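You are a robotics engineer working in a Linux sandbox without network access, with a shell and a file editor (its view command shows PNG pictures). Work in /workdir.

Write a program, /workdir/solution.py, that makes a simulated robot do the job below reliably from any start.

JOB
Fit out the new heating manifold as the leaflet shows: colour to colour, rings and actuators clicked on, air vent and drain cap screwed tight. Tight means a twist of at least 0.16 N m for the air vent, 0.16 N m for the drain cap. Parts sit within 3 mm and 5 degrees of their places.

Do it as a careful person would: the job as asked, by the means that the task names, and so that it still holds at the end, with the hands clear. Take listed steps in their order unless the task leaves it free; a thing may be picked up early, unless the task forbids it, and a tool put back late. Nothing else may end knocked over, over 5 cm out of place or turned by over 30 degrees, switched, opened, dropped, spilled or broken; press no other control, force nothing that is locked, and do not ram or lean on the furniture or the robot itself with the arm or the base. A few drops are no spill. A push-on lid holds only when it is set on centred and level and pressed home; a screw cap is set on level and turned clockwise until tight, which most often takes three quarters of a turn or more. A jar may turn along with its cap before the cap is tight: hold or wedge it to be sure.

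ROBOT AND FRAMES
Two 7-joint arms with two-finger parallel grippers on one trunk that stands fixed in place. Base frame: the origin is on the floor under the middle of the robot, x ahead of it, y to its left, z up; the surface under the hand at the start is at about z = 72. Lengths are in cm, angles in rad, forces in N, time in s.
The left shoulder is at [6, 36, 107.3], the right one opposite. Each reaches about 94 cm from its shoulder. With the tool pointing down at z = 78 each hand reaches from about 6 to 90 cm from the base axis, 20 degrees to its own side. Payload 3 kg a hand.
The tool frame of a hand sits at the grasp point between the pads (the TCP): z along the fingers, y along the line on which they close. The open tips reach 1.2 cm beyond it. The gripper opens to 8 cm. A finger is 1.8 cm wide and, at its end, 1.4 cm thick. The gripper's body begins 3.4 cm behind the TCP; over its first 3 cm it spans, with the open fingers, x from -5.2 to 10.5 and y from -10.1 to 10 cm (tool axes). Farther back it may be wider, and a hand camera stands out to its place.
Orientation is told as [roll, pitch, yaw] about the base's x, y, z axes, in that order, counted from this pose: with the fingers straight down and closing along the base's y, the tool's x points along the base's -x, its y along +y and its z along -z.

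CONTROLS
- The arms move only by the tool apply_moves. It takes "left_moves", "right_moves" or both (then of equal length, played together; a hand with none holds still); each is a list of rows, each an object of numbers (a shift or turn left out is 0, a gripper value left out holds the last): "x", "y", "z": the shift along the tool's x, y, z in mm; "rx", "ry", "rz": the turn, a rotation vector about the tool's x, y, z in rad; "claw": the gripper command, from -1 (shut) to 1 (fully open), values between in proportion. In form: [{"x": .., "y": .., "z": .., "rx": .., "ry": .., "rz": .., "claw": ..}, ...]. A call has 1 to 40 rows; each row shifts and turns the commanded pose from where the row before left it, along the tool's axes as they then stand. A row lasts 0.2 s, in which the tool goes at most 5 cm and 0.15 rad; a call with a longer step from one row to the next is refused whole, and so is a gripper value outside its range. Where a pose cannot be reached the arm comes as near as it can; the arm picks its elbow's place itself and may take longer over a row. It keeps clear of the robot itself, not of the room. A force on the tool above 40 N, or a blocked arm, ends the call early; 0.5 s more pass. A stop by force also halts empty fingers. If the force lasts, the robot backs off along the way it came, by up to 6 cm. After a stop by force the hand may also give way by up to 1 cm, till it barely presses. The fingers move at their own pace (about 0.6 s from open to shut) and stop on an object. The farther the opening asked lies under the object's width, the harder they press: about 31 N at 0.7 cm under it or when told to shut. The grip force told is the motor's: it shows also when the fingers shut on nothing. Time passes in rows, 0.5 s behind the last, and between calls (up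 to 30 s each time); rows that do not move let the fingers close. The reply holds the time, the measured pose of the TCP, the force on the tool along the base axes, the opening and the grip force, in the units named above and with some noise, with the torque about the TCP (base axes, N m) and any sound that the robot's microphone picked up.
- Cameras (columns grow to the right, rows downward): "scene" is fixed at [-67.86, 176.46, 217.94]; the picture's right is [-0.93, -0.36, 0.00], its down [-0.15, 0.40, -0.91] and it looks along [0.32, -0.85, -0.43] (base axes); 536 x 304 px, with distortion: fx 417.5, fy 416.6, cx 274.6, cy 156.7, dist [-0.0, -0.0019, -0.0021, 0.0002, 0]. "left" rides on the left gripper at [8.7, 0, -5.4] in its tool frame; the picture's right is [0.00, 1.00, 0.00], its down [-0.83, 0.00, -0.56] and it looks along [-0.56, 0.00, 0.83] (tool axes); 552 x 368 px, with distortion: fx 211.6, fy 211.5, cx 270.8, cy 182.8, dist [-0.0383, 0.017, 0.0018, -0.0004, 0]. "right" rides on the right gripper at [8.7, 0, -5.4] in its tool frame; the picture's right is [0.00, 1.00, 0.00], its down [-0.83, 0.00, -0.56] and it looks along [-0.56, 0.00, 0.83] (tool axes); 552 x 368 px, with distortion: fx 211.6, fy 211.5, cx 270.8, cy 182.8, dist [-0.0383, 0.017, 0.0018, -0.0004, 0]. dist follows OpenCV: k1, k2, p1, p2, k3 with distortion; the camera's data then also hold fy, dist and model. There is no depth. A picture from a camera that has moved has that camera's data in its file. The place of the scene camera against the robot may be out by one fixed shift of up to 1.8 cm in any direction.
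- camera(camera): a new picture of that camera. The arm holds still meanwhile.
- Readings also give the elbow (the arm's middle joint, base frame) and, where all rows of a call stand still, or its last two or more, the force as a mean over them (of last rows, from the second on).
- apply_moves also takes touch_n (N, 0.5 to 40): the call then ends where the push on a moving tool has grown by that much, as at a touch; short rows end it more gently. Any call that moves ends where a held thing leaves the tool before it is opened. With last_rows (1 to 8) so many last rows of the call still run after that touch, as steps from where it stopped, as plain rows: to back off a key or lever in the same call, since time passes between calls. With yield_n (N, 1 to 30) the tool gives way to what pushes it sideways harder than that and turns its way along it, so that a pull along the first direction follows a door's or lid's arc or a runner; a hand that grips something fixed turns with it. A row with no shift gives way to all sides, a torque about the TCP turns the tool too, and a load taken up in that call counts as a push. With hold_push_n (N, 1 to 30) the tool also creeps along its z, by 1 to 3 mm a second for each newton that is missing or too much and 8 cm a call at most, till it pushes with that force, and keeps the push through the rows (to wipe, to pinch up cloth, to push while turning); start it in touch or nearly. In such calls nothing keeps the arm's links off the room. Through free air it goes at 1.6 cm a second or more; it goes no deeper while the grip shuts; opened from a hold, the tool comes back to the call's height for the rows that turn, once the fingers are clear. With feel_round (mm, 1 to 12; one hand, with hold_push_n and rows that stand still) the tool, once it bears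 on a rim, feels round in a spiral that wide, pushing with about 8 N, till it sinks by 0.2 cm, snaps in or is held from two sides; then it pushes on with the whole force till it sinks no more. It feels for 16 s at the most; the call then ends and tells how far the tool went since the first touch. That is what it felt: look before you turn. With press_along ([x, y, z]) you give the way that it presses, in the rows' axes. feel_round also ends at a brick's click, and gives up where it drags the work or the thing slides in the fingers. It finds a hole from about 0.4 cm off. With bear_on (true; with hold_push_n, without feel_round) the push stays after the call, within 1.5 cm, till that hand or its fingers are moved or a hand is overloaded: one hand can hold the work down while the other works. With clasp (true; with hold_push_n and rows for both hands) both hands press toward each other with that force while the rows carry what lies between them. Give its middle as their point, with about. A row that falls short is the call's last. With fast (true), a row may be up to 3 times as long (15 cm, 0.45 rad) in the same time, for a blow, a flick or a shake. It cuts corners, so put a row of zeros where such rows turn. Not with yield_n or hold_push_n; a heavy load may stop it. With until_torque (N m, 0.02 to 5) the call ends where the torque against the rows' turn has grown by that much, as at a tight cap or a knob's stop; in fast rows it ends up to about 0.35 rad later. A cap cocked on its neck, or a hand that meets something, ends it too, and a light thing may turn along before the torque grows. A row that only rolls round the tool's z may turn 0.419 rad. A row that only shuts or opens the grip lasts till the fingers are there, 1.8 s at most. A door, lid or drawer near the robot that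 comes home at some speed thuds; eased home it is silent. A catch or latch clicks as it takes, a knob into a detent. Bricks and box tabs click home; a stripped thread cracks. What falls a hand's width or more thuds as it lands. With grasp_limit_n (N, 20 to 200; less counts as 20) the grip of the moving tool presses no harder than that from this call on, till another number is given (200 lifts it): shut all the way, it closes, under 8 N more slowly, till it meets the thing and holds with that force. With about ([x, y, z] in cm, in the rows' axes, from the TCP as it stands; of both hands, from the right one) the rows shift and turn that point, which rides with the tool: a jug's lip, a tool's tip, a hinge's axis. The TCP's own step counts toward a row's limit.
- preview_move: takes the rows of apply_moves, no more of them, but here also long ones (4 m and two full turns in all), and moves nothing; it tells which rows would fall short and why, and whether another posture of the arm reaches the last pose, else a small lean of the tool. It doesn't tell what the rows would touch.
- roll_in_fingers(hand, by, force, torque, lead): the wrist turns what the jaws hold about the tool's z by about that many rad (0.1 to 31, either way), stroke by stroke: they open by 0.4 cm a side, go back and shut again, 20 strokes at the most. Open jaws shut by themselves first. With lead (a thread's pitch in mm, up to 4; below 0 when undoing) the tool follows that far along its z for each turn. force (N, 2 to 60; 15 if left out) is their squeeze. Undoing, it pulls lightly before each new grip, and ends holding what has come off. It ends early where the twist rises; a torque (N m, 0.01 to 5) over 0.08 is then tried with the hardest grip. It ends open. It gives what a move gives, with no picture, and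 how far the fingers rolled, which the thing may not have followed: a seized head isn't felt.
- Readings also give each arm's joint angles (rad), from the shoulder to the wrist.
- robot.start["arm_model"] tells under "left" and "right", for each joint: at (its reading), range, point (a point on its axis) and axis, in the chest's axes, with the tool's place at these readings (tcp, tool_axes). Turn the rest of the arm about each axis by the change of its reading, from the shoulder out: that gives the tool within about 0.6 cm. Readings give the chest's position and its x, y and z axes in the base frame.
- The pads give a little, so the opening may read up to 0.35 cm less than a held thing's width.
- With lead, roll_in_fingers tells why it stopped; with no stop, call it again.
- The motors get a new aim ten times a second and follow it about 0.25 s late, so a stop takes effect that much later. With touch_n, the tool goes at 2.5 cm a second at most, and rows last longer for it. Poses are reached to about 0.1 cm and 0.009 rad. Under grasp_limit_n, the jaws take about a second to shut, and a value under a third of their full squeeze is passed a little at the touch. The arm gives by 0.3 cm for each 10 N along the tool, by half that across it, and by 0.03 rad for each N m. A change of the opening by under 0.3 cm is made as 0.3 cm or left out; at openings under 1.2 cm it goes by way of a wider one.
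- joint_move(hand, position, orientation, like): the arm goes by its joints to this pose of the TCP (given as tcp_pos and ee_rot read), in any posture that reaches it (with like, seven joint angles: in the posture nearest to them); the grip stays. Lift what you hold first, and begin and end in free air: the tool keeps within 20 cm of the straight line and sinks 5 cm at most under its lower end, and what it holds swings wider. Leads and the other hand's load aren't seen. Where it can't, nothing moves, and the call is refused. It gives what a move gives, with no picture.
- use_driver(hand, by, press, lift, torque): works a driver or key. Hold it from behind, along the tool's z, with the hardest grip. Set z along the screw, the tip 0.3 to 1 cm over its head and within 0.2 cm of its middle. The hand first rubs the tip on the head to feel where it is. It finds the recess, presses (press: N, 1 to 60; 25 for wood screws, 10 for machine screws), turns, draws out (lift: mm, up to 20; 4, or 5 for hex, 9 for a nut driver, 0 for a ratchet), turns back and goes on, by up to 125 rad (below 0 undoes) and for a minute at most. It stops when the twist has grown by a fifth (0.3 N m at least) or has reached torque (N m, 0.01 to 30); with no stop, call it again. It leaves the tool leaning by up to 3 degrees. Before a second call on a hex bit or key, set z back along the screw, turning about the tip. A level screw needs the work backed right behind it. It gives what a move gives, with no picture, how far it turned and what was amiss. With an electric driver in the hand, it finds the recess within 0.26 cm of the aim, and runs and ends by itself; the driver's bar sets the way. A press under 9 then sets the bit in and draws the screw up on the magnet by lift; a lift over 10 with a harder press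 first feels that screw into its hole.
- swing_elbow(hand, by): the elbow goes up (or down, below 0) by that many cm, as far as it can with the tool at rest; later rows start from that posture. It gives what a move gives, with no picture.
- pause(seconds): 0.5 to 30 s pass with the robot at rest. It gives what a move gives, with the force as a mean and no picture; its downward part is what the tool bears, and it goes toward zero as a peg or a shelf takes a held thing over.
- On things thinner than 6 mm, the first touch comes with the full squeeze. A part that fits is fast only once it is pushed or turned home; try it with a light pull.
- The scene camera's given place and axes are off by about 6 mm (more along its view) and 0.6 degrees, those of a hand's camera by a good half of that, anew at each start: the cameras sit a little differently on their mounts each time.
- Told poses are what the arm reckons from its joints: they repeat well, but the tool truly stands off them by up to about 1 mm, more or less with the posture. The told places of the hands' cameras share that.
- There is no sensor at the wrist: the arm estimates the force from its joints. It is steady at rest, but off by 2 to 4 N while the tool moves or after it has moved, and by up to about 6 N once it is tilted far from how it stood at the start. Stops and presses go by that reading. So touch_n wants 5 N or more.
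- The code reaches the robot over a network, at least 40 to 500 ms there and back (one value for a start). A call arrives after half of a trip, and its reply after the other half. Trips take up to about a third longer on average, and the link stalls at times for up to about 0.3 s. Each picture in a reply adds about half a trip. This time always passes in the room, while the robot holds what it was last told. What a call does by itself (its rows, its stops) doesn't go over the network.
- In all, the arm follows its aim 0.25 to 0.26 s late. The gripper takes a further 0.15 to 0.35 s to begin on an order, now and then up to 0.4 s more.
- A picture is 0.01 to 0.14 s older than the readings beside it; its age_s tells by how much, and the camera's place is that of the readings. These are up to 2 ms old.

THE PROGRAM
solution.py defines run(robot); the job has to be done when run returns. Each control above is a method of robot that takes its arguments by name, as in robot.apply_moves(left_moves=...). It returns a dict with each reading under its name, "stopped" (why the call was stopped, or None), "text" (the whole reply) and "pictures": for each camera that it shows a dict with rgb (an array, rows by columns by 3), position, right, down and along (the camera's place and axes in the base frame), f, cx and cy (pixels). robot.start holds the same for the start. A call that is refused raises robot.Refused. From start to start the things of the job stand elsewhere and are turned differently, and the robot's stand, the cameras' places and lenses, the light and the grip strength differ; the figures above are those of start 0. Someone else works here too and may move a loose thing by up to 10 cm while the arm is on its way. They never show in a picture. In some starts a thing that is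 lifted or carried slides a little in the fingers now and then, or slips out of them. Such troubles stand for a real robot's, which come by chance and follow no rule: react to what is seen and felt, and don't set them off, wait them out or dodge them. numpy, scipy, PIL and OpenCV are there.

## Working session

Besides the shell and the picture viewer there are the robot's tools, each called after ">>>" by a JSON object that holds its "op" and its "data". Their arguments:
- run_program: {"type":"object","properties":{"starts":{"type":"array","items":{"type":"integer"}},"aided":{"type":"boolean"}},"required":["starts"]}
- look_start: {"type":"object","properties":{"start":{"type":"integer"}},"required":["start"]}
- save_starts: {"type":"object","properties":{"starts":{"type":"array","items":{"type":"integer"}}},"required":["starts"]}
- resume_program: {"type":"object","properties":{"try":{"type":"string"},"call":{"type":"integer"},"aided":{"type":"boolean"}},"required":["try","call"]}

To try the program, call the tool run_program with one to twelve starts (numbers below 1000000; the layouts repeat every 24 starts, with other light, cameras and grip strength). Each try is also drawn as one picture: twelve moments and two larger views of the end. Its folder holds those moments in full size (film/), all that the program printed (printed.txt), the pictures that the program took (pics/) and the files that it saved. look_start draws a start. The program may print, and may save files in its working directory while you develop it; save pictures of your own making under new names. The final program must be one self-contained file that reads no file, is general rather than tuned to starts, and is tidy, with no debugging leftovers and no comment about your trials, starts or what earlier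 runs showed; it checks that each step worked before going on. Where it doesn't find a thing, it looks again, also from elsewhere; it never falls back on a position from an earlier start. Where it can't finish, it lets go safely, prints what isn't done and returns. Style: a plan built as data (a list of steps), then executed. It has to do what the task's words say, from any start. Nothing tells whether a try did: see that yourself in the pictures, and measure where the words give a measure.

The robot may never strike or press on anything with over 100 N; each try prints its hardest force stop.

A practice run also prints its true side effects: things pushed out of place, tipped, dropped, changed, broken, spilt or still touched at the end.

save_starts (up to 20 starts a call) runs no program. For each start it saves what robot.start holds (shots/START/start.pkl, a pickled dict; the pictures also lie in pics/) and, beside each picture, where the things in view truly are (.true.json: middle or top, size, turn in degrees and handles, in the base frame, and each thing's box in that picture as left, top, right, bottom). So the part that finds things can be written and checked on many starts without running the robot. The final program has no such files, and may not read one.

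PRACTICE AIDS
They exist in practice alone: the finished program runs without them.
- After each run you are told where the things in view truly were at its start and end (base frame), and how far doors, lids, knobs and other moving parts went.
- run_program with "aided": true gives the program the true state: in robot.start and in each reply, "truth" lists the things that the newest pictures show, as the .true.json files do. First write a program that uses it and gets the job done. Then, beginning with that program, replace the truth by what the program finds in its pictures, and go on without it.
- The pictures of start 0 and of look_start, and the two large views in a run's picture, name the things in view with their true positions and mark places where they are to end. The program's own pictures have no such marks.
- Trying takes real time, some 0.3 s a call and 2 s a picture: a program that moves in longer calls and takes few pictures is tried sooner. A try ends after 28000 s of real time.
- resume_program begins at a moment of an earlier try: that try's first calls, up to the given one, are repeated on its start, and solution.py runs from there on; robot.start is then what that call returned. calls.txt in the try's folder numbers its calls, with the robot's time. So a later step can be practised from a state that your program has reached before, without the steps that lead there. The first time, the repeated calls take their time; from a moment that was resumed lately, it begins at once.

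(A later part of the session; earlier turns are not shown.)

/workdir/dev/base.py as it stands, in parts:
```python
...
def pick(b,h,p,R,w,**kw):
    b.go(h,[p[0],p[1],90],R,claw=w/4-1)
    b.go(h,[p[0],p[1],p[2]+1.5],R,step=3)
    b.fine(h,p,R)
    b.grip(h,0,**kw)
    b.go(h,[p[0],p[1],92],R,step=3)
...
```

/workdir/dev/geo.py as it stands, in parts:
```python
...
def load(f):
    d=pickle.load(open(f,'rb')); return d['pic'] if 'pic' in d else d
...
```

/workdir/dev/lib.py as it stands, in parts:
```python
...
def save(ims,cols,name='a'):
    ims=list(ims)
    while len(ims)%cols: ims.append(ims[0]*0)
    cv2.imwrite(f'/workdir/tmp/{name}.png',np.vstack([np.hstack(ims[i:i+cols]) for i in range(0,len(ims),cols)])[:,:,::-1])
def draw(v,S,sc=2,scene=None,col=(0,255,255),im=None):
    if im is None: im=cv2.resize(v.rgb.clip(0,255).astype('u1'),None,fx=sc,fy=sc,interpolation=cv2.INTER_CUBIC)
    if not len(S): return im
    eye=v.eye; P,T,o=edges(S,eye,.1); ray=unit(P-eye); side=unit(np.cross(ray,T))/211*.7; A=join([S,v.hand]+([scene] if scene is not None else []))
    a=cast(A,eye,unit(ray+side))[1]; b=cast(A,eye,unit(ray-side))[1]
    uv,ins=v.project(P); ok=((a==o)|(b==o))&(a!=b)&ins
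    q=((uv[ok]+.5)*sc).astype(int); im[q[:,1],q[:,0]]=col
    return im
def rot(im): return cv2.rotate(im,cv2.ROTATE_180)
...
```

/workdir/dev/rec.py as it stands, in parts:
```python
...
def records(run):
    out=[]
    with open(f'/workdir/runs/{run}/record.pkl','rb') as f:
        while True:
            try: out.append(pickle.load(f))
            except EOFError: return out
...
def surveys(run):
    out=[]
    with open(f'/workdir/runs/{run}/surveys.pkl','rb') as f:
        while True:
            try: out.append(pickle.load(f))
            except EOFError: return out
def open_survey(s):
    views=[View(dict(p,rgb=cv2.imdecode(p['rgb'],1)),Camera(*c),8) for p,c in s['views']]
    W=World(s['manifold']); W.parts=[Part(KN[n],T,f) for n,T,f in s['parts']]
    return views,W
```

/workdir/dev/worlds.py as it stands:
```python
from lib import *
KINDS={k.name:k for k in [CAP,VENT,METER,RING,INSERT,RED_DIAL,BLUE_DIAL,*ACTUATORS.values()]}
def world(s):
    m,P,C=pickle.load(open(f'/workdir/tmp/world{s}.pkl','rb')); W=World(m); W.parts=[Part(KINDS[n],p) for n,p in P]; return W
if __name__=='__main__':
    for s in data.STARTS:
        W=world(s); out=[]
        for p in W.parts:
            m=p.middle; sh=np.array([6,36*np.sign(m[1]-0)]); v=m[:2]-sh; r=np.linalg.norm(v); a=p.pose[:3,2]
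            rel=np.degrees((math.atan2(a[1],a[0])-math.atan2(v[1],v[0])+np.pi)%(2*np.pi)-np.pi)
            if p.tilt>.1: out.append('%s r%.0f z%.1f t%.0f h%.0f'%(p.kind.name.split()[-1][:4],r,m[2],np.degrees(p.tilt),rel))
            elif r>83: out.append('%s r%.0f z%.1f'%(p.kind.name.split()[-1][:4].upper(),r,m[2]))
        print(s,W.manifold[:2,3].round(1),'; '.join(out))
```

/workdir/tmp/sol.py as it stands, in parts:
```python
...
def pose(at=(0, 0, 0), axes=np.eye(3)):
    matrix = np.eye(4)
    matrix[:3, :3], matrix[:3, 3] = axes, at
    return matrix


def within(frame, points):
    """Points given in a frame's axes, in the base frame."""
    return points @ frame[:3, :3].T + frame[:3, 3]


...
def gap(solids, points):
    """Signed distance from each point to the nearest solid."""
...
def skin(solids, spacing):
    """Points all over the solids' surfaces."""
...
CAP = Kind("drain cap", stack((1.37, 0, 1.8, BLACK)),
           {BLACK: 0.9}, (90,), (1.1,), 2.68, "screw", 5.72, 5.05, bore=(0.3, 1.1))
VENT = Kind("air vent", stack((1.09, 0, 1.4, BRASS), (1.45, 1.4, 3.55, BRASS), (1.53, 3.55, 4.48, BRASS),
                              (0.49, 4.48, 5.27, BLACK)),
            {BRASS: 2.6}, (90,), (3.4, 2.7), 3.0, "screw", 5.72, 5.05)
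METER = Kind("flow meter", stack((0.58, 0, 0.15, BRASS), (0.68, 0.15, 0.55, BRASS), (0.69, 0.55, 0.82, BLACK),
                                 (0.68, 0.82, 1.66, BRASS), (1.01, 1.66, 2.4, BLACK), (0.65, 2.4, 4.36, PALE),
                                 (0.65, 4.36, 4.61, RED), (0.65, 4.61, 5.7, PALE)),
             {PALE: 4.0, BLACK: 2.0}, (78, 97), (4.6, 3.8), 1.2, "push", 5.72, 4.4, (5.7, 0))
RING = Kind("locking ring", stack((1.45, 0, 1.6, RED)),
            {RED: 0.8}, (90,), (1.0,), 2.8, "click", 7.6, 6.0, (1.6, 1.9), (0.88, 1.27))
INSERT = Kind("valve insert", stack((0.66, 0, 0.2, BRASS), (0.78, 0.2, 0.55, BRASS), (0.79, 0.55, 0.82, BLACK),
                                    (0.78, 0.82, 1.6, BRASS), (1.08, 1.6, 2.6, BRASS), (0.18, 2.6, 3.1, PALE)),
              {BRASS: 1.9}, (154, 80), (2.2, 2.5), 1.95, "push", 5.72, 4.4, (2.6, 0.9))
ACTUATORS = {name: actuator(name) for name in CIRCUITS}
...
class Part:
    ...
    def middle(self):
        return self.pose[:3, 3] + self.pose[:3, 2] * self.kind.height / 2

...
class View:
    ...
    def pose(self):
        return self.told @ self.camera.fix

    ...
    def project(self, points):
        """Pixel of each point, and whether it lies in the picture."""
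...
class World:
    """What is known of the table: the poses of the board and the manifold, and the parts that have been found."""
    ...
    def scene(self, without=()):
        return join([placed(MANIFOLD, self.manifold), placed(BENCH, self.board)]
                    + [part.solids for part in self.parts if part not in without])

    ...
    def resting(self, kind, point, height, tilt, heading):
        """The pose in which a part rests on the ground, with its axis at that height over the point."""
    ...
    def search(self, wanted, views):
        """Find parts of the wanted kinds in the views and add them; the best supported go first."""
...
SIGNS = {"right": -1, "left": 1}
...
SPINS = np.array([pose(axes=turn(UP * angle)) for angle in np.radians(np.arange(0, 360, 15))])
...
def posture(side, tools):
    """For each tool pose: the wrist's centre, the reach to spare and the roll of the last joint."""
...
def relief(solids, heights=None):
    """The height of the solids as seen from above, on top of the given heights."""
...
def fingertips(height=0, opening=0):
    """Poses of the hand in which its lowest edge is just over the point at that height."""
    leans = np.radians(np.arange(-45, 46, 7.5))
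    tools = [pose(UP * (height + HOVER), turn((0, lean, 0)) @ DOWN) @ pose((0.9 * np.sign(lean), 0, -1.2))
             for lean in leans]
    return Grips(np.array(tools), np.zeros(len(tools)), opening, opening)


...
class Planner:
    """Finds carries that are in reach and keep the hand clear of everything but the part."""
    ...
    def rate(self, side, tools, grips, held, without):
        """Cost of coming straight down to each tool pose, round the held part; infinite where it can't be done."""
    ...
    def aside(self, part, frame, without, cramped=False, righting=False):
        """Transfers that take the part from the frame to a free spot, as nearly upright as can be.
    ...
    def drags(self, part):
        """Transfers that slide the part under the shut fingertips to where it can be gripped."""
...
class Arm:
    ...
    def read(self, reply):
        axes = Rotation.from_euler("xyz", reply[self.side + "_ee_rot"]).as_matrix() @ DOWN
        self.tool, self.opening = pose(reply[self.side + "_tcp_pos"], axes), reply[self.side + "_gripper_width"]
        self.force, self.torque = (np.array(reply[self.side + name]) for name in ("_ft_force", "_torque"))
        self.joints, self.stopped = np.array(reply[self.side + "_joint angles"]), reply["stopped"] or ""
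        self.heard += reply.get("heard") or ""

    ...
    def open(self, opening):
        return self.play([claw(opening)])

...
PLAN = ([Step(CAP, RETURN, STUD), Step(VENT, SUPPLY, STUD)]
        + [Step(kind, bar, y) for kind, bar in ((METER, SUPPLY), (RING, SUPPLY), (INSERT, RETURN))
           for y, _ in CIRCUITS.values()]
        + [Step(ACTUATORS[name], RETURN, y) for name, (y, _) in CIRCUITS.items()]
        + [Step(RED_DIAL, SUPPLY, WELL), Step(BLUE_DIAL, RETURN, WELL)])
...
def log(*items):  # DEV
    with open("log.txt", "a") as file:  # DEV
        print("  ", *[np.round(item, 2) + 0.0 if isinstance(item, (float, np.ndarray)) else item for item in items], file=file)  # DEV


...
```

```bash
cd /workdir; grep -n "" runs/030_start22/log.txt | awk '/slipped/{f=NR} {a[NR]=$0} END{for(i=f-5;i<f+14;i++) print a[i]}' | cut -c1-190; echo; grep -c transfers tmp/t33_a.txt; grep -v "^[0-9]* transfers" tmp/t33_a.txt | cut -c1-200
```

```text
113:   outline 0.81 [0.03 0.01 0.  ]
114:   seated 0.34 proud -0.07
115:   >> flow meter right [ 85.18 -17.91  75.74] fit [82.79  1.93 77.29] 1.86 lean 22.5 22.5 calls 340
116:   pick 0.48 0.83 shift [-0.03 -0.09  0.  ] tilt [0. 0. 0.] q [ 0.04  1.08  0.22  1.17  0.17  0.64 -0.96]
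117:   grip 1.22 of 1.2 off [-0.03 -0.06 -0.12] F [-0.3 -1.5  2.7]
118:   !! flow meter the part slipped out of the fingers [83.02 -1.05 89.2 ] calls 348
119:   outline 0.73 [-0.02 -0.02  0.  ]
120:   on seat? flow meter [-0.34  0.14] 0.23
121:   survey [78.8   9.42 72.89] missing []
122:     new flow meter [ 89.98 -11.49  72.98] 97.0 [2.92 0.41]
123:   !! flow meter no flow meter can be taken [74.02 42.02 91.97] calls 380
124:   outline 0.74 [-0.02  0.01  0.  ]
125:   on seat? flow meter [-0.35  0.15] 0.17
126:   survey [78.78  9.44 72.89] missing ['flow meter']
127:   outline 0.76 [ 0.   -0.01  0.  ]
128:   on seat? flow meter [-0.43  0.14] 0.15
129:   survey [78.78  9.43 72.89] missing []
130:     new flow meter [ 89.96 -11.53  73.  ] 88.72 [3.45 0.45]
131:   !! flow meter no flow meter can be taken [ 80.97 -40.01  91.9 ] calls 439

120
     drag locking ring left cost 9.0 from [90.7 18.9 72.8]
     NONE locking ring [([95.6, 25.2, 73.4], [0.54, -0.84, 0.0])] dy-6
     set down flow meter right cost 22.0 from [ 76.4 -19.8  75.7]
     drag locking ring left cost 13.2 from [91.4 26.7 72.8]
     NONE locking ring [([90.7, 18.9, 72.8], [-0.0, 0.0, 1.0])] dy-6
     NONE valve insert [([95.9, 34.8, 73.5], [-0.42, 0.12, -0.9])] dy4
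     set down air vent right cost 23.0 from [ 76.5 -32.9  75.5]
     NONE valve insert [([95.2, 27.2, 73.1], [-0.67, -0.73, 0.17])] dy-0
     drag locking ring left cost 9.2 from [90.7 19.  72.8]
     NONE locking ring [([90.7, 23.9, 72.8], [-0.0, 0.0, 1.0])] dy-1
     drag valve insert left cost 6.0 from [86.4 19.2 74.4]
     NONE locking ring [([94.0, 22.8, 73.5], [0.98, 0.22, 0.0])] dy-1
     NONE valve insert [([95.3, 31.5, 73.5], [0.0, 0.0, 1.0])] dy5
     set down drain cap left cost 24.1 from [ 67.9 -26.1  73.8]
     NONE locking ring [([90.8, 28.9, 72.8], [-0.0, -0.0, 1.0])] dy5
     drag blue thermometer left cost 6.6 from [92.4 50.4 73.2]
     drag locking ring left cost 1.6 from [79.2 16.5 73.7]
     drag air vent right cost 11.1 from [ 93.  -28.7  73.5]
     drag locking ring left cost 8.0 from [90.6 29.  72.8]
     set down flow meter right cost 22.1 from [ 74.1 -41.3  74.9]
     NONE valve insert [([96.9, 22.9, 73.1], [-0.98, 0.02, 0.17])] dy-1
     NONE locking ring [([90.4, 30.1, 73.3], [0.06, 0.34, 0.94])] dy5
     drag locking ring left cost 7.0 from [90.7 23.9 72.8]
     drag locking ring left cost 7.8 from [90.6 29.  72.8]
     NONE valve insert [([100.0, 39.2, 73.5], [0.22, 0.38, -0.9])] dy5
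     NONE locking ring [([90.2, 25.1, 73.3], [-0.06, 0.34, 0.94])] dy-1
     NONE green actuator [([93.9, -38.3, 73.9], [-0.08, -1.0, 0.0])] dy-0
     NONE valve insert [([97.0, 35.5, 73.6], [-0.0, 0.0, 1.0])] dy5
     drag locking ring left cost 7.1 from [92.  26.  72.8]
     drag locking ring left cost 13.5 from [91.4 21.7 72.8]
     NONE valve insert [([96.6, 26.8, 73.1], [0.54, 0.82, 0.17])] dy-6
     NONE locking ring [([90.7, 29.0, 72.8], [-0.0, 0.0, 1.0])] dy5
     drag valve insert left cost 11.8 from [94.1 30.6 73.5]
     set down locking ring left cost 20.0 from [64.  36.6 73.7]
     drag blue thermometer left cost 2.8 from [70.9 13.1 74.1]
     set down flow meter right cost 21.6 from [ 79.1 -29.5  75.7]
     drag valve insert left cost 1.2 from [79.1 22.2 74. ]
```

```bash
cd /workdir/dev; cat > t34.py <<'E'
from rec import *
run=sys.argv[1]; s=surveys(run)[int(sys.argv[2])]; views,W=open_survey(s); pt=np.array(list(map(float,sys.argv[3:6])))
ims=[]
for v in sorted([v for v in views if v.project(pt)[1]],key=lambda v:np.linalg.norm(v.eye-pt))[:6]:
    sc=4; half=200
    im=draw(v,W.scene(),sc); c=((v.project(pt)[0]+.5)*sc).astype(int); im=np.pad(im,((half,half),(half,half),(0,0)))
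    ims.append(rot(im[c[1]:c[1]+2*half,c[0]:c[0]+2*half]))
save(ims,3); print([(p.kind.name,p.middle.round(2),p.pose[:3,2].round(2)) for p in W.parts if np.linalg.norm(p.middle-pt)<5])
E
export OMP_NUM_THREADS=1; python3 t34.py 030_start22 -1 90 -11.4 73.1
```

```text
[]
```

View /workdir/tmp/a.png

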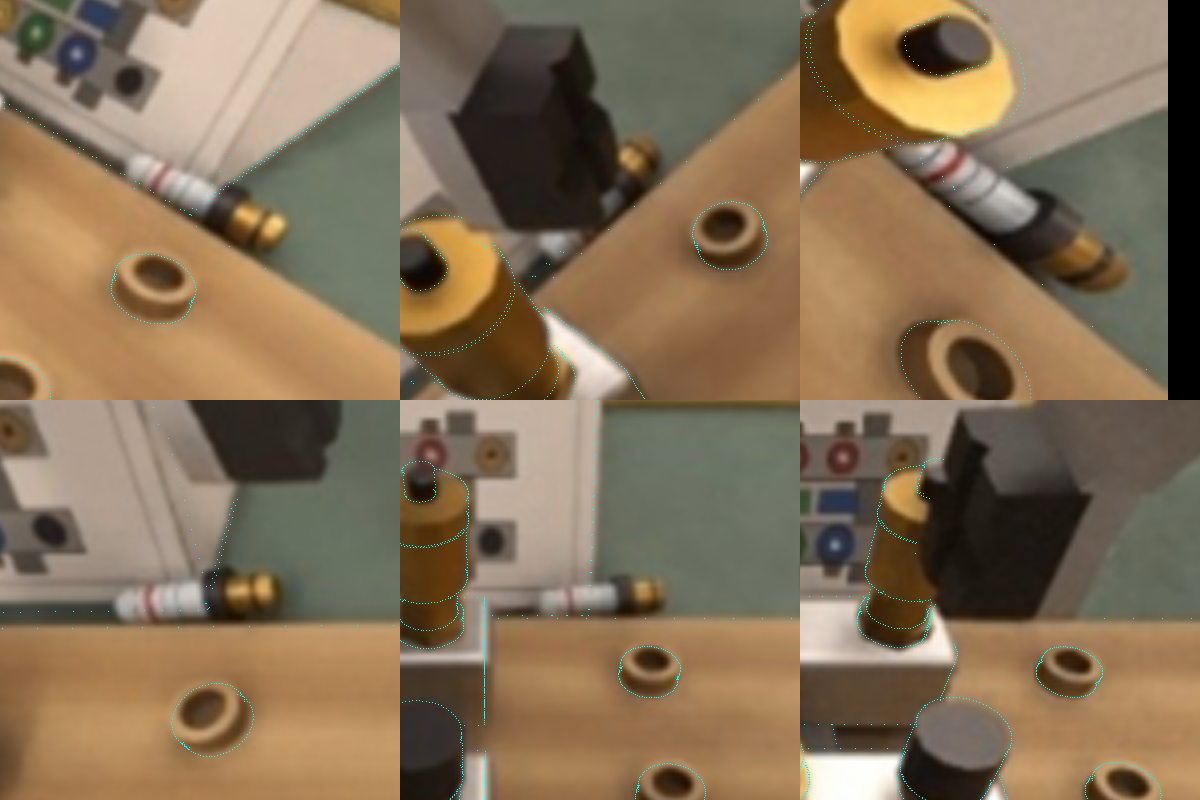

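```bash
cd /workdir/dev; ls ../tmp/none_*; cat > t35.py <<'E'
from worlds import *
for f in sorted(glob.glob('/workdir/tmp/none_*.pkl')):
    m,P,i=pickle.load(open(f,'rb')); W=World(m); W.parts=[Part(KINDS[n],T,ft) for n,T,ft in P]
    p=[p for p in W.parts if p.kind is PLAN[i].kind and not p.fitted][0]
    if p.middle[0]>93: continue
    print(f[-12:],p.kind.name,p.middle.round(1),[(q.kind.name[-6:],(q.middle-p.middle).round(1).tolist()) for q in W.parts if q is not p and np.linalg.norm(q.middle-p.middle)<13])
E
export OMP_NUM_THREADS=1; python3 t35.py
```

```text
../tmp/none_13_13.pkl
../tmp/none_25_13.pkl
../tmp/none_40_9.pkl
../tmp/none_45_9.pkl
../tmp/none_54_13.pkl
../tmp/none_59_9.pkl
../tmp/none_66_13.pkl
../tmp/none_67_9.pkl
../tmp/none_6_9.pkl
../tmp/none_75_13.pkl
../tmp/none_76_9.pkl
../tmp/none_81_16.pkl
../tmp/none_84_13.pkl
../tmp/none_95_13.pkl
../tmp/none_98_9.pkl
../tmp/none_9_9.pkl
one_40_9.pkl locking ring [90.7 23.9 72.8] [('insert', [-11.3, 3.6, 1.6]), ('insert', [-5.7, -1.0, 1.6]), ('insert', [0.5, 5.5, 0.7]), ('insert', [0.8, 8.3, 0.8])]
one_59_9.pkl locking ring [90.8 28.9 72.8] [('insert', [-8.0, -2.2, 1.7]), ('insert', [-0.2, 5.4, 0.3])]
one_67_9.pkl locking ring [90.4 30.1 73.3] [('insert', [-5.2, -2.0, 1.2]), ('insert', [-2.4, 4.8, 1.2])]
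one_76_9.pkl locking ring [90.2 25.1 73.3] []
one_98_9.pkl locking ring [90.7 29.  72.8] [('insert', [0.5, 5.5, 0.7]), ('insert', [-4.1, 8.9, 1.7])]
none_9_9.pkl locking ring [90.7 18.9 72.8] [('insert', [-9.3, -1.9, 1.6]), ('insert', [0.8, 5.0, 0.8]), ('insert', [-4.3, 0.6, 1.7])]
```

```bash
cd /workdir/dev; cat > t36.py <<'E'
from worlds import *
def lean(T): return np.degrees(np.arccos(np.clip(-T[2,2],-1,1)))
def show(t): return None if not t else '%s %s %s c%.1f lean %.0f w%.1f sp%.1f y%s'%(t.part.kind.name,t.side,t.way,t.cost,lean(t.pick),t.grips.width,posture(t.side,t.pick)[1],t.pick[:3,1].round(2))
def load(n):
    m,P,i=pickle.load(open(f'/workdir/tmp/none_{n}.pkl','rb')); W=World(m); W.parts=[Part(KINDS[n],T,ft) for n,T,ft in P]
    return W,[p for p in W.parts if p.kind is PLAN[i].kind and not p.fitted][0]
if __name__=='__main__':
  for n in sys.argv[1:]:
    W,p=load(n); P=Planner(W); loose=tuple(q for q in W.parts if not q.fitted)
    print(n,p.middle.round(2),within(np.linalg.inv(W.board),p.middle).round(2))
    print('  free',show(min(P.aside(p,p.pose,loose),key=cheapest,default=None)))
    print('  free cramped',show(min(P.aside(p,p.pose,loose,cramped=True),key=cheapest,default=None)))
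    W.parts=[q for q in W.parts if q.fitted or q is p]
    print('  drag alone',show(min(Planner(W).drags(p),key=cheapest,default=None)))
E
export OMP_NUM_THREADS=1; python3 t36.py 40_9 59_9 67_9 76_9 98_9 9_9; grep -h ">> locking ring.* \[ *9[01]\." ../runs/0{26,29,30}*/log.txt -A4 | cut -c1-170
```

```text
40_9 [90.69 23.91 72.8 ] [11.94 24.41 -0.1 ]
  free None
  free cramped None
  drag alone locking ring left drag c6.7 lean 30 w0.0 sp1.6 y[0. 1. 0.]
59_9 [90.85 28.92 72.8 ] [11.94 24.41 -0.1 ]
  free None
  free cramped None
  drag alone locking ring left drag c6.0 lean 30 w0.0 sp2.1 y[0. 1. 0.]
67_9 [90.4  30.1  73.25] [11.49 25.59  0.35]
  free None
  free cramped None
  drag alone None
76_9 [90.23 25.1  73.25] [11.49 25.59  0.35]
  free None
  free cramped None
  drag alone None
98_9 [90.65 28.98 72.8 ] [11.94 24.41 -0.1 ]
  free None
  free cramped None
  drag alone locking ring left drag c5.6 lean 30 w0.0 sp2.2 y[0. 1. 0.]
9_9 [90.68 18.89 72.8 ] [11.94 24.41 -0.1 ]
  free None
  free cramped None
  drag alone locking ring left drag c8.1 lean 38 w0.0 sp1.8 y[-0. -1.  0.]
   >> locking ring left [91.84 35.91 72.8 ] set down [67.25 11.05 72.9 ] 7.46 lean 22.5 22.5 calls 406
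   pick 0.82 0.87 shift [0.   0.04 0.  ] tilt [0. 0. 0.] q [ 0.04  1.19 -0.06  0.97  0.03  0.59  0.06]
   bore 0.68 0.9907917 0.014935683
   grip 2.85 of 2.8 off [-0.03 -0.01  0.01] F [-2.  -1.8  0.7]
   hold 0.73 shift [0.01 0.   0.01] tilt [0.   0.01] q [ 0.15  0.76  0.21  2.01 -0.1   0.01 -0.27]
--
   >> locking ring left [91.64 37.02 72.8 ] set down [67.34 11.01 72.9 ] 6.63 lean 30.0 30.0 calls 478
   pick 0.76 0.87 shift [-0.05  0.04  0.  ] tilt [0. 0. 0.] q [-0.19  1.2   0.29  1.04 -0.7   0.48 -2.52]
   bore 0.97 1.0065417 0.016338825
   grip 2.86 of 2.8 off [-0.01 -0.02 -0.11] F [-0.5  2.5 -0.6]
   hold 0.68 shift [0.01 0.05 0.05] tilt [ 0.   -0.01] q [ 0.5   0.76 -0.12  1.86 -1.09  0.33 -1.31]
--
   >> locking ring left [91.51 30.98 72.81] set down [67.36  5.99 72.91] 7.11 lean 30.0 30.0 calls 392
   pick 0.79 0.87 shift [-0.06 -0.13  0.  ] tilt [0. 0. 0.] q [-0.15  1.2   0.32  1.05 -0.58  0.42 -2.8 ]
   bore 0.97 0.9729244 0.028869826
   grip 2.88 of 2.8 off [ 0.   -0.04  0.02] F [-1.3 -2.   2.7]
   hold 0.63 shift [ 0.04 -0.07 -0.07] tilt [0. 0.] q [ 0.71  0.82 -0.28  1.81 -0.83  0.28 -1.48]
--
   >> locking ring left [90.12 25.18 73.17] set down [67.36  5.99 72.91] 7.07 lean 23.52 37.5 calls 433
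   pick 0.72 0.85 shift [ 0.17 -0.09  0.04] tilt [-0.01  0.01  0.  ] q [ 0.06  1.2   0.12  0.97 -0.29  0.58 -2.86]
   bore 1.0 0.98394454 0.027967889
   grip 2.88 of 2.8 off [-0.01 -0.02 -0.05] F [ 0.2 -1.7  1.6]
   hold 0.53 shift [ 0.01 -0.1   0.09] tilt [0.02 0.01] q [ 1.07  0.94 -0.61  1.79 -0.46  0.36 -1.4 ]
--
   >> locking ring left [91.89 35.85 72.8 ] set down [67.29 10.94 72.9 ] 7.47 lean 22.5 22.5 calls 401
   pick 0.81 0.88 shift [-0.05  0.05  0.  ] tilt [0. 0. 0.] q [-0.01  1.2   0.01  0.94  0.05  0.61 -0.15]
   bore 0.67 0.9886843 0.021728352
   grip 2.81 of 2.8 off [ 0.   -0.03  0.03] F [ 1.5 -0.4  0. ]
   hold 0.57 shift [ 0.03  0.03 -0.13] tilt [0. 0.] q [ 0.17  0.76  0.2   2.01 -0.04  0.   -0.32]
--
   >> locking ring left [91.48 26.75 72.8 ] set down [67.35  5.95 72.9 ] 7.9 lean 30.0 30.0 calls 499
   pick 0.76 0.71 shift [-0.01  0.01  0.  ] tilt [0. 0. 0.] q [ 0.14  1.21 -0.05  0.98  0.34  0.46 -0.47]
   bore 0.65 1.0236515 0.024759345
   grip 2.77 of 2.8 off [ 0.03  0.04 -0.03] F [0.6 0.  1.1]
   hold 0.82 shift [ 0.01  0.01 -0.04] tilt [ 0.01 -0.01] q [ 0.49  0.81  0.04  1.93  0.44 -0.13 -0.4 ]
--
   >> locking ring left [91.73 23.89 72.8 ] set down [67.37  0.98 72.9 ] 5.99 lean 30.0 30.0 calls 462
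   pick 0.78 0.92 shift [-0.06 -0.06  0.  ] tilt [0. 0. 0.] q [-0.01  1.23  0.24  0.99 -0.37  0.43 -3.01]
   bore 0.97 24 0.03136439
   grip 2.89 of 2.8 off [-0.01 -0.04 -0.02] F [-1.1  0.8 -0.4]
   hold 0.65 shift [ 0.02 -0.01  0.03] tilt [ 0.01 -0.01] q [ 0.95  0.92 -0.43  1.68 -0.39  0.43 -1.56]
--
   >> locking ring left [91.09 37.12 72.8 ] set down [67.32 11.05 72.9 ] 6.11 lean 22.5 22.5 calls 398
   pick 0.82 0.83 shift [0.06 0.03 0.  ] tilt [0. 0. 0.] q [ 0.    1.18 -0.02  0.98  0.09  0.58 -0.16]
   bore 0.69 24 0.020748924
   grip 2.81 of 2.8 off [0.   0.   0.05] F [-0.9  1.   2.4]
   hold 0.66 shift [ 0.03  0.07 -0.01] tilt [0. 0.] q [ 0.39  0.75  0.    2.    0.04 -0.01 -0.03]
--
   >> locking ring left [91.56 37.11 72.8 ] set down [67.3  11.02 72.9 ] 6.58 lean 30.0 30.0 calls 448
   pick 0.78 0.87 shift [-0.03 -0.11  0.  ] tilt [0. 0. 0.] q [-0.2   1.2   0.31  1.04 -0.75  0.5  -2.47]
   bore 0.96 24 0.015628189
   grip 2.89 of 2.8 off [-0.01  0.01 -0.01] F [0.2 0.  0.5]
   hold 0.65 shift [ 0.07 -0.04  0.02] tilt [ 0.   -0.01] q [ 0.41  0.75 -0.02  1.85 -1.18  0.38 -1.26]
--
   >> locking ring left [90.2  26.26 73.21] set down [69.33 12.03 72.89] 7.95 lean 23.55 37.5 calls 463
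   pick 0.73 0.92 shift [ 0.15 -0.05  0.03] tilt [-0.04  0.    0.01] q [-0.03  1.18  0.24  1.03 -0.42  0.56 -2.81]
   bore 1.0 24 0.0124602225
   grip 2.77 of 2.8 off [-0.01  0.01  0.01] F [-1.2  0.4  1.3]
   hold 0.59 shift [ 0.02  0.13 -0.26] tilt [0.02 0.01] q [ 1.    0.92 -0.66  1.91 -0.56  0.09 -1.52]
--
   >> locking ring left [90.76 19.15 72.79] drag [90.76 21.65 71.99] 9.71 lean 37.5 37.5 calls 502
   pick 0.82 0.83 shift [-0.1  -0.02  0.  ] tilt [0. 0. 0.] q [ 0.3   1.2  -0.16  1.09 -0.12  0.23 -2.75]
   bore 0.98 8 0.011793103
   drag from [ 0.04  0.   -0.34] [-1.5  0.8  2.1]
   drag to [ 0.05 -0.15 -0.01] [-1.5 -1.6  7.2] 
--
   >> locking ring left [90.81 21.52 72.79] set down [67.35  1.02 72.89] 6.05 lean 30.0 30.0 calls 543
   pick 0.77 0.85 shift [-0.11 -0.07  0.  ] tilt [0. 0. 0.] q [ 0.04  1.21  0.22  1.   -0.58  0.47 -2.59]
   bore 0.97 24 0.033013716
   grip 2.89 of 2.8 off [-0.01 -0.05 -0.03] F [-0.8  0.5  1. ]
   hold 0.66 shift [-0.01  0.08  0.08] tilt [ 0.01 -0.01] q [ 0.72  0.87 -0.18  1.65 -0.74  0.52 -1.36]
```

```bash
cd /workdir/dev; cat > t37.py <<'E'
from rec import *
from t36 import show
for k,s in enumerate(surveys('030_start22')[1:4]):
    W=World(s['manifold']); W.parts=[Part(KN[n],T,f) for n,T,f in s['parts']]
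    ps=[p for p in W.parts if p.kind is METER and not p.fitted]
    if not ps:
        views,W=open_survey(s); W.search([METER],views); ps=[p for p in W.parts if p.kind is METER and not p.fitted]
    if not ps: print(k,'not found'); continue
    p=ps[0]; P=Planner(W); print(k,p.middle.round(2),p.pose[:3,2].round(2),p.score if hasattr(p,'score') else '')
    pickle.dump((W.manifold,[(p.kind.name,p.pose,p.fitted) for p in W.parts],5),open(f'/workdir/tmp/none_real22_{k}.pkl','wb'))
    top = pose(np.r_[p.middle[:2], relief(p.solids).max()])
    scene, outside = W.scene([p]), skin(p.solids, 0.4)
    print(' gap now',gap(scene,outside).min())
    for side in SIGNS:
        tools = (top @ SPINS[:, None] @ fingertips().tools).reshape(-1, 4, 4)
        print(' ',side,P.rate(side, tools, fingertips(), p, (p,)).min())
    for d in (2.5,5,8):
        sh=np.array([0,-d,0]); way=np.linspace(.2,1,5)[:,None]*sh
        print('  ',d,gap(scene, outside + way[:, None]).min().round(2),show(min(P.aside(p,pose(sh)@p.pose,(p,)),key=cheapest,default=None)))
E
export OMP_NUM_THREADS=1; python3 t37.py
```

```text
0 not found
1 not found
2 [ 90.05 -11.48  72.87] [-0.12  0.99  0.01] (np.float64(3.175466752982647), np.float64(0.4044527073099156))
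 gap now -0.14082714958108933
  right inf
  left inf
   2.5 -0.14 None
   5 -0.14 None
   8 -0.14 None
```

```bash
cd /workdir/dev; cat > t38.py <<'E'
from t36 import *
W,p=load('real22_2'); P=Planner(W)
# where can a lying meter be picked at all?
for kind,tilt in ((METER,78),(METER,97),(INSERT,80),(RING,90),(RING,0),(VENT,90),(ACTUATORS['red'],90),(CAP,90)):
  print(kind.name,tilt)
  for x in (89.0+kind.radius+.05,91.5,93,95):
    row=''
    for y in (-12,-15,-18,-22,-30):
        row+='  '
        for h in (0,45,90,135,180,225,270,315):
            V=World(W.manifold); q=Part(kind,V.resting(kind,np.array([x,y,0.]),kind.height/2,np.radians(tilt),np.radians(h))); V.parts=[r for r in W.parts if r.fitted]+[q]
            if gap(V.scene([q]),skin(q.solids,.4)).min()<-.1: row+='x'; continue
            Q=Planner(V); row+='+' if Q.aside(q,q.pose,(q,)) else 'c' if Q.aside(q,q.pose,(q,),cramped=True) else '.'
    print('  %.1f'%x,row); sys.stdout.flush()
E
export OMP_NUM_THREADS=1; time timeout 550 python3 t38.py
```

```text
flow meter 78
  90.1   xx...xxx  xx...+.x  xx+.+++x  xx+.+++x  x++++++x
  91.5   xxx..xxx  x....+..  x.++++++  x+++++++  x+++++++
  93.0   ...x...x  ........  ....+...  ....+...  +++.+++.
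  95.0   ........  ........  ....+...  ....+...  ....+...
flow meter 97
  90.1   xxxxxxxx  xx.xxx.x  xx+xxx+x  xx+xxx+x  xx+xx++x
  91.5   x.xxxxxx  x...x...  x...x...  x.++x.++  x+++x+++
  93.0   ...x...x  ........  ....c...  ....+...  c...+...
  95.0   ........  ........  ........  ........  ....+...
valve insert 80
  90.1   xxxx.xxx  xx.x.x.x  xx+x+x+x  xx+x+x+x  x++x+++x
  91.5   xxxxx.xx  ....++..  ++++++++  ++++++++  ++++++++
  93.0   ........  ........  ....++..  ...c+...  +++++++.
  95.0   ........  ........  ........  ........  ....+...
locking ring 90
  90.5   xx.xxx.x  ........  +++++c++  +++c+c++  ++++++++
  91.5   xx.xxx.x  +++.+++.  +++++++c  ++++++++  ++++++++
  93.0   x...x...  ........  cc..cc..  c...+...  +c+++c++
  95.0   ........  ........  ........  ........  ........
locking ring 0
  90.5   xxxxxxxx  ........  ++++++++  ++++++++  ++++++++
  91.5   xxxxxxxx  ++++++++  ++++++++  ++++++++  ++++++++
  93.0   ........  ........  ........  ++++++++  ++++++++
  95.0   ........  ........  ........  ........  ........
air vent 90
  90.6   xxxxxxxx  xx.xxx.x  xx+xxx+x  xx+xxx+x  x++xx++x
  91.5   xxxxxxxx  +..++..+  +.+++.++  ++++++++  ++++++++
  93.0   x.xxx.xx  c.......  c...+...  c...+...  +++++++c
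  95.0   ........  ........  ........  ........  c...+...
red actuator 90
  90.9   xxxxxxxx  xx.xxx.x  xx.xxx.x  xx.xxx.x  x+.xx+.x
  91.5   xxxxxxxx  .x..++.x  +x..++.x  +x..++.x  ++.+++.x
  93.0   xxxxxxxx  ....+...  c...+...  cc..++..  +c.+++.c
  95.0   x..xx..x  ........  ........  c...+...  cc..+..c
drain cap 90
  90.4   xx.xxx.x  ........  +++c+c+c  +c+c+c+c  ++++++++
  91.5   xx.xxx.x  ++++++++  ++++++++  ++++++++  ++++++++
  93.0   x...x...  ........  cc..cc..  c..c+..c  +c+++c++
  95.0   ........  ........  ........  ........  ........
real	7m2.994s
user	6m37.681s
sys	0m20.193s
```

```bash
cd /workdir/dev; cat > t39.py <<'E'
import re,glob,sys
for f in sorted(glob.glob('/workdir/runs/%s*/log.txt'%sys.argv[1])):
    L=open(f).read().splitlines(); last=''
    for i,l in enumerate(L):
        if l.strip().startswith('>>'): last=re.sub(r'\s+',' ',l)
        if '!!' in l and re.search(sys.argv[2],l):
            new=[]
            for m in L[i+1:]:
                if '>>' in m or '!!' in m: break
                if m.strip().startswith('new'): new.append(re.sub(r'\s+',' ',m).split(' [')[0][5:]+' ['+re.sub(r'\s+',' ',m).split(' [')[1])
            print(f[14:17]+f[23:26],re.search(r'>> (.*?\] \w+)',last).group(1),'|',re.search(r'\[.*?\]',l).group(0),'->',new)
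E
python3 t39.py '0[23][0-9]' 'moved near|did not close' | tail -42 | cut -c1-190
```

```text
02332/ air vent right [ 63.34 -21.43 74.38] set | [ 62.4  -21.92  75.53] -> ['air vent [ 63.45 -21.54 74.38] 90.0']
0237/l air vent right [67.32 10.57 75.45] fit | [67.29 10.47 80.94] -> ['locking ring [64.62 24.69 73.7 ] 0.0']
02437/ red thermometer left [83.73 45.35 73.39] fit | [83.28 44.96 77.51] -> ['red thermometer [83.76 45.34 73.45] 24.91']
02441/ flow meter right [ 67.5 -26.96 75.75] fit | [ 67.47 -27.08  80.9 ] -> ['red actuator [ 77.72 -52.83 73.88] 90.0']
02448/ valve insert left [67.7 17.59 74.45] fit | [67.58 17.78 80.86] -> ['valve insert [63.13 10.72 73.97] 80.0']
02449/ air vent right [66.28 -0.59 75.45] fit | [66.22 -0.67 80.86] -> ['yellow actuator [ 61.69 -16.97 74.78] 90.0']
02652/ red actuator right [ 65.27 -35.57 74.78] set | [ 63.7  -35.35  76.23] -> ['red actuator [ 65.33 -35.41 74.78] 90.0']
02653/ valve insert left [67.45 22.5 74.45] fit | [67.44 22.56 80.81] -> ['valve insert [66.57 15.25 74.45] 0.0']
02655/ valve insert left [91.15 24.4 73.55] fit | [90.74 24.54 75.25] -> ['valve insert [91.91 18.81 73.55] 0.0']
02655/ valve insert left [91.91 18.81 73.55] set | [91.48 18.81 75.68] -> ['valve insert [91.93 18.8 73.55] 0.0']
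02658/ air vent right [67.43 15.57 75.54] fit | [67.38 15.51 79.78] -> []
02665/ locking ring left [82.98 35.98 73.7 ] fit | [82.8  36.12 80.98] -> ['locking ring [75.33 34.49 73.7 ] 0.0']
02974/ locking ring right [ 69.33 -13.02 73.7 ] fit | [ 69.27 -13.4   74.65] -> ['locking ring [67.82 -9.37 73.7 ] 0.0']
02976/ locking ring left [83.44 26.16 73.7 ] fit | [83.3  26.25 80.83] -> ['locking ring [81.91 35.04 73.7 ] 0.0']
02976/ valve insert left [90.63 26.49 73.05] set | [90.92 26.5  73.54] -> ['valve insert [90.65 26.49 73.05] 80.0']
02976/ red actuator right [ 65.45 -35.31 74.78] set | [ 63.86 -35.32  76.08] -> ['red actuator [ 65.45 -35.29 74.78] 90.0']
02980/ flow meter right [ 78.19 -27.94 75.75] fit | [ 78.12 -27.96  80.93] -> []
02980/ locking ring right [64.66 24.73 73.7 ] fit | [64.36 24.62 74.63] -> ['locking ring [68.48 18.42 73.7 ] 0.0']
02981/ locking ring right [67.37 5.98 73.7 ] fit | [67.14  5.9  74.69] -> ['locking ring [65.06 -0.5 73.7 ] 0.0']
02983/ blue actuator right [ 70.55 -39.34 74.77] set | [ 70.38 -39.26  82.07] -> ['blue actuator [ 71.57 -32.89 74.77] 90.0']
03020/ locking ring left [89.4 37.82 73.19] set | [90.48 37.84 75.88] -> ['blue thermometer [65.34 42.34 74.13] 49.0', 'locking ring [89.83 37.74 73.1 ] 18.01']
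03021/ locking ring left [78.22 24.89 73.7 ] fit | [78.34 25.25 81.  ] -> ['valve insert [72.77 25.35 73.96] 80.0']
03084/ yellow actuator right [ 62.56 -27.18 74.78] fit | [ 62.83 -28.94  75.11] -> ['yellow actuator [ 62.53 -27.15 74.78] 90.0']
03086/ drain cap right [ 75.55 -23.55 73.8 ] fit | [ 75.71 -23.56  74.82] -> ['drain cap [ 73.8 -29.82 73.8 ] 0.0']
03090/ drain cap right [ 67.39 -30.09 73.8 ] fit | [ 67.34 -30.08  80.78] -> ['blue actuator [ 65.07 -36.75 75.5 ] 0.0']
03096/ valve insert left [67.68 17.68 74.44] fit | [67.62 17.8  80.85] -> ['valve insert [68.52 22.63 74.44] 0.0']
03096/ green actuator right [ 83.7 -24.21 74.77] set | [ 81.5  -24.89  78.49] -> ['green actuator [ 83.7 -24.2 74.77] 90.0']
```

```bash
cd /workdir/dev; (python3 t39.py '02[469]' 'slipped'; python3 t39.py '03' 'slipped') | cut -c1-170
```

```text
02436/ air vent left [ 67.62 -19.03 74.38] set | [ 67.11 -14.84  81.57] -> ['air vent [ 66.91 -15.27 75.45] 0.0']
02440/ red actuator left [66.32 1. 74.78] fit | [70.26  1.36 86.1 ] -> []
02454/ flow meter right [ 78.19 -17.94 75.75] fit | [ 77.97 -18.1   83.4 ] -> ['flow meter [ 78.77 -18.7 75.71] 24.33']
02454/ flow meter right [ 83.63 -26.94 75.75] fit | [ 83.   -14.37  88.48] -> ['flow meter [ 82.99 -17.04 75.75] 0.0']
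02457/ yellow actuator right [ 74.22 -29.52 75.5 ] fit | [ 74.25 -27.03  80.09] -> ['yellow actuator [ 74.19 -29.47 75.5 ] 0.0']
02457/ green actuator right [ 84.92 -36.63 75.5 ] fit | [ 81.94 -27.47  80.95] -> ['green actuator [ 80.64 -25.73 75.5 ] 180.0']
02656/ air vent right [66.36 -0.55 75.54] fit | [68.05 -2.44 81.93] -> ['air vent [66.29 -0.36 75.54] 0.0']
02656/ locking ring left [82.71 23.73 73.7 ] fit | [82.53 16.54 79.31] -> ['locking ring [82.79 20.61 73.7 ] 0.0']
02656/ blue thermometer left [66. 13.02 74.3 ] fit | [73.33  9.01 82.41] -> ['blue thermometer [71.42 11.41 74.13] 49.0']
02658/ air vent left [65.93 12.45 74.43] set | [64.98 11.69 78.57] -> ['air vent [65.56 12.28 74.43] 90.0']
029102 locking ring left [87.98 29.1 73.7 ] set | [84.82 22.92 81.96] -> ['locking ring [86.11 22.35 73.7 ] 0.0']
029102 blue actuator right [ 71.46 -31.72 75.5 ] fit | [ 71.72 -29.06  79.47] -> ['blue actuator [ 71.3 -31.68 75.5 ] 0.0']
029102 blue actuator right [ 71.3 -31.68 75.5 ] fit | [74.01 -9.51 86.15] -> ['blue actuator [ 73.37 -13.59 75.5 ] 0.0']
02973/ red actuator right [ 78.23 -36.64 75.51] fit | [ 77.13 -23.16  82.82] -> ['red actuator [ 77.57 -28.18 75.51] 0.0']
02975/ blue actuator right [ 69.71 -33.29 74.78] fit | [ 72.57 -13.77  85.44] -> ['blue actuator [ 74.75 -16.22 74.78] 90.0']
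02976/ air vent right [ 75.48 -24.53 74.43] set | [ 73.84 -18.57  82.55] -> ['air vent [ 73.24 -18. 74.43] 90.0']
02976/ air vent right [67.28 15.48 75.53] fit | [71.19  7.7  83.54] -> ['air vent [69.56 11.39 75.53] 0.0']
02976/ locking ring left [81.91 35.04 73.7 ] set | [80.38 32.8  76.44] -> ['locking ring [81.8 34.92 73.7 ] 0.0']
02976/ valve insert left [90.65 26.49 73.05] set | [84.66 27.58 76.81] -> ['valve insert [85.61 30.97 73.95] 80.0']
02976/ valve insert left [71.28 30.04 74.45] fit | [71.15 27.55 78.22] -> ['valve insert [70.81 30.35 74.45] 0.0']
02976/ red actuator right [ 70.41 -35.51 75.5 ] fit | [ 71.24 -26.5   79.95] -> ['red actuator [ 71.3 -27.13 74.78] 90.0']
02981/ flow meter right [ 69.54 -32.23 75.75] fit | [ 75.37 -21.52  83.92] -> ['flow meter [ 72.48 -29.69 73.89] 97.0']
03020/ yellow actuator left [66.34 -0.37 74.78] fit | [67.41  0.99 84.05] -> ['yellow actuator [69.26 0.57 75.5 ] 0.0']
03022/ flow meter right [ 85.18 -17.91 75.74] fit | [83.02 -1.05 89.2 ] -> ['flow meter [ 89.98 -11.49 72.98] 97.0']
03084/ air vent right [ 79.29 -17.52 74.43] set | [ 68.09 -19.33  79.73] -> ['air vent [ 68.16 -16.14 74.43] 90.0']
03085/ red actuator right [ 79.24 -33.89 74.78] set | [ 70.27 -18.66  77.95] -> ['red actuator [ 69.95 -21.5 74.78] 90.0']
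03086/ valve insert left [71.44 22.94 74.45] fit | [74.03 10.75 82.78] -> ['valve insert [70.48 16.15 73.96] 80.0']
03089/ valve insert left [69.7 25.88 74.45] fit | [69.84 25.6  79.13] -> ['valve insert [69.54 26.02 74.45] 0.0']
03096/ green actuator right [ 85.05 -41.57 75.49] fit | [ 84.27 -39.21  79.58] -> ['green actuator [ 85.14 -41.52 75.49] 0.0']
03096/ green actuator right [ 85.14 -41.52 75.49] fit | [ 79.73 -24.01  87.73] -> ['green actuator [ 83.7 -24.21 74.77] 90.0']
```

```bash
cd /workdir; for s in 20 84 96; do echo == $s; grep -h -B4 -A9 "did not close" runs/030_start$s/log.txt | grep -v "outline\|on seat\|survey" | cut -c1-180; done
```

```text
== 20
   >> locking ring left [89.4  37.82 73.19] set down [72.11 34.92 74.35] 6.42 lean 32.06 22.5 calls 397
   pick 0.76 0.79 shift [0.25 0.   0.  ] tilt [-0.1   0.02  0.29] q [-0.28  1.14  0.35  1.18 -0.75  0.36 -2.64]
   bore 0.68 24 0.04293026
   no grip [0.72 0.   1.52] stopped in row 3 (left hand): the arm was blocked (forearm on something outside); the commanded pose is now the measured one
   !! locking ring the fingers did not close on the locking ring [90.48 37.84 75.88] calls 405
     new blue thermometer [65.34 42.34 74.13] 49.0 [7.37 0.75]
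     new locking ring [89.83 37.74 73.1 ] 18.01 [5.58 0.84]
   >> locking ring left [89.83 37.74 73.1 ] set down [ 68.36 -11.57  72.9 ] 7.52 lean 21.14 37.5 calls 436
   pick 0.72 0.87 shift [-0.04  0.03  0.06] tilt [ 0.01 -0.01  0.  ] q [-0.08  1.19  0.15  0.94 -0.46  0.73 -2.67]
   bore 0.99 24 0.016298808
   grip 2.88 of 2.8 off [-0.03  0.   -0.05] F [ 0.  -1.2 -0.6]
== 84
   seated 0.81 proud 0.0
   >> yellow actuator right [ 62.56 -27.18  74.78] fit [74.82 12.06 78.  ] 4.9 lean 45.0 45.0 calls 698
   pick 0.88 0.9 shift [-0.05  0.06  0.  ] tilt [0. 0. 0.] q [-0.18  0.63  0.13  1.94  0.85  1.    0.7 ]
   no grip [ 0.01  0.01 -0.03] stopped in row 1 (right hand): the arm was blocked; the commanded pose is now the measured one
   !! yellow actuator the fingers did not close on the yellow actuator [ 62.83 -28.94  75.11] calls 705
     new yellow actuator [ 62.53 -27.15  74.78] 90.0 [14.4   0.71]
   >> yellow actuator right [ 62.53 -27.15  74.78] fit [74.83 11.93 78.  ] 5.58 lean 45.0 45.0 calls 736
   pick 0.84 0.87 shift [0.   0.04 0.  ] tilt [0. 0. 0.] q [-0.1   0.62  0.05  1.94  0.9   1.02  0.68]
   grip 3.67 of 3.7 off [0.03 0.   0.  ] F [ 0.1  1.3 -0.2]
   hold 0.53 shift [-0.08 -0.01 -0.23] tilt [0.01 0.01] q [ 0.33  1.03  0.4   1.35  0.56  0.15 -1.14]
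== 96
     new green actuator [ 83.7  -24.21  74.77] 90.0 [16.03  0.76]
   >> green actuator right [ 83.7  -24.21  74.77] set down [ 77.   -34.41  74.77] 6.6 lean 7.5 7.5 calls 928
   pick 0.72 0.84 shift [0.04 0.06 0.  ] tilt [ 0.   -0.01  0.  ] q [ 0.    0.89  0.18  1.35 -0.15  0.78 -0.13]
   no grip [-0.05  0.01  3.23] stopped in row 2 (right hand): the force on the tool changed by as much as was asked; the commanded pose now lies on the row's line, as far along as 
   !! green actuator the fingers did not close on the green actuator [ 81.5  -24.89  78.49] calls 936
     new green actuator [ 83.7  -24.2   74.77] 90.0 [15.96  0.76]
   >> green actuator right [ 83.7  -24.2   74.77] set down [ 77.   -34.41  74.77] 8.5 lean 0.26 0.26 calls 966
   pick 0.8 0.9 shift [0.01 0.03 0.  ] tilt [0. 0. 0.] q [ 0.07  0.95  0.11  1.2  -0.1   1.   -0.14]
   grip 3.7 of 3.7 off [ 0.01 -0.01 -0.03] F [ 1.5 -2.  -0.6]
   hold 0.66 shift [-0.03 -0.07  0.03] tilt [ 0.   -0.01] q [-0.39  1.    0.53  1.45 -0.6   0.85 -2.83]
   down [0.   0.01 0.02]  F [ 0.7 -2.6  0.6]
```

```bash
cd /workdir/dev; python3 - <<'E'
from rec import *
for run,kind,x in (('030_start20','locking ring',89.4),('030_start96','green actuator',83.7),('030_start84','yellow actuator',62.56)):
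  for i,r in enumerate(records(run)):
    if r['what']=='pick' and r['kind']==kind and abs(Part(KN[kind],r['expected']).middle[0]-x)<.1:
        print(run,i,r['tool'][:3].round(2).tolist(),posture(r['side'],r['tool'])); break
E
ls ../runs/030_start20/film; sed -n 400,406p ../runs/030_start20/calls.txt
```

```text
030_start20 30 [[0.85, 0.08, 0.53, 89.76], [0.06, -1.0, 0.04, 37.91], [0.53, -0.0, -0.85, 81.13]] (array([71.40097804, 37.15624849, 94.10336392]), np.float64(5.170875598780697), np.float64(-3.0617730442763547))
030_start96 67 [[-0.93, -0.34, 0.12, 81.62], [-0.33, 0.94, 0.05, -24.99], [-0.13, 0.0, -0.99, 84.54]] (array([ 70.41011335, -27.12971106, 103.92272628]), np.float64(6.794311262382507), np.float64(0.20907722597334266))
030_start84 53 [[-0.12, 0.99, -0.11, 62.86], [0.7, 0.16, 0.7, -29.02], [0.71, 0.0, -0.71, 81.08]] (array([ 56.69067909, -42.74397101,  97.79891442]), np.float64(19.887533046973722), np.float64(-1.2306430735651677))
00_0s.png
01_39s.png
02_102s.png
03_152s.png
04_217s.png
05_306s.png
06_473s.png
07_660s.png
08_863s.png
09_1008s.png
10_1187s.png
11_1381s.png
400 677.5 s camera
401 679.4 s apply_moves
402 680.2 s apply_moves
403 683.4 s apply_moves
404 684.8 s apply_moves
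405 686.3 s apply_moves
406 693.1 s apply_moves
```

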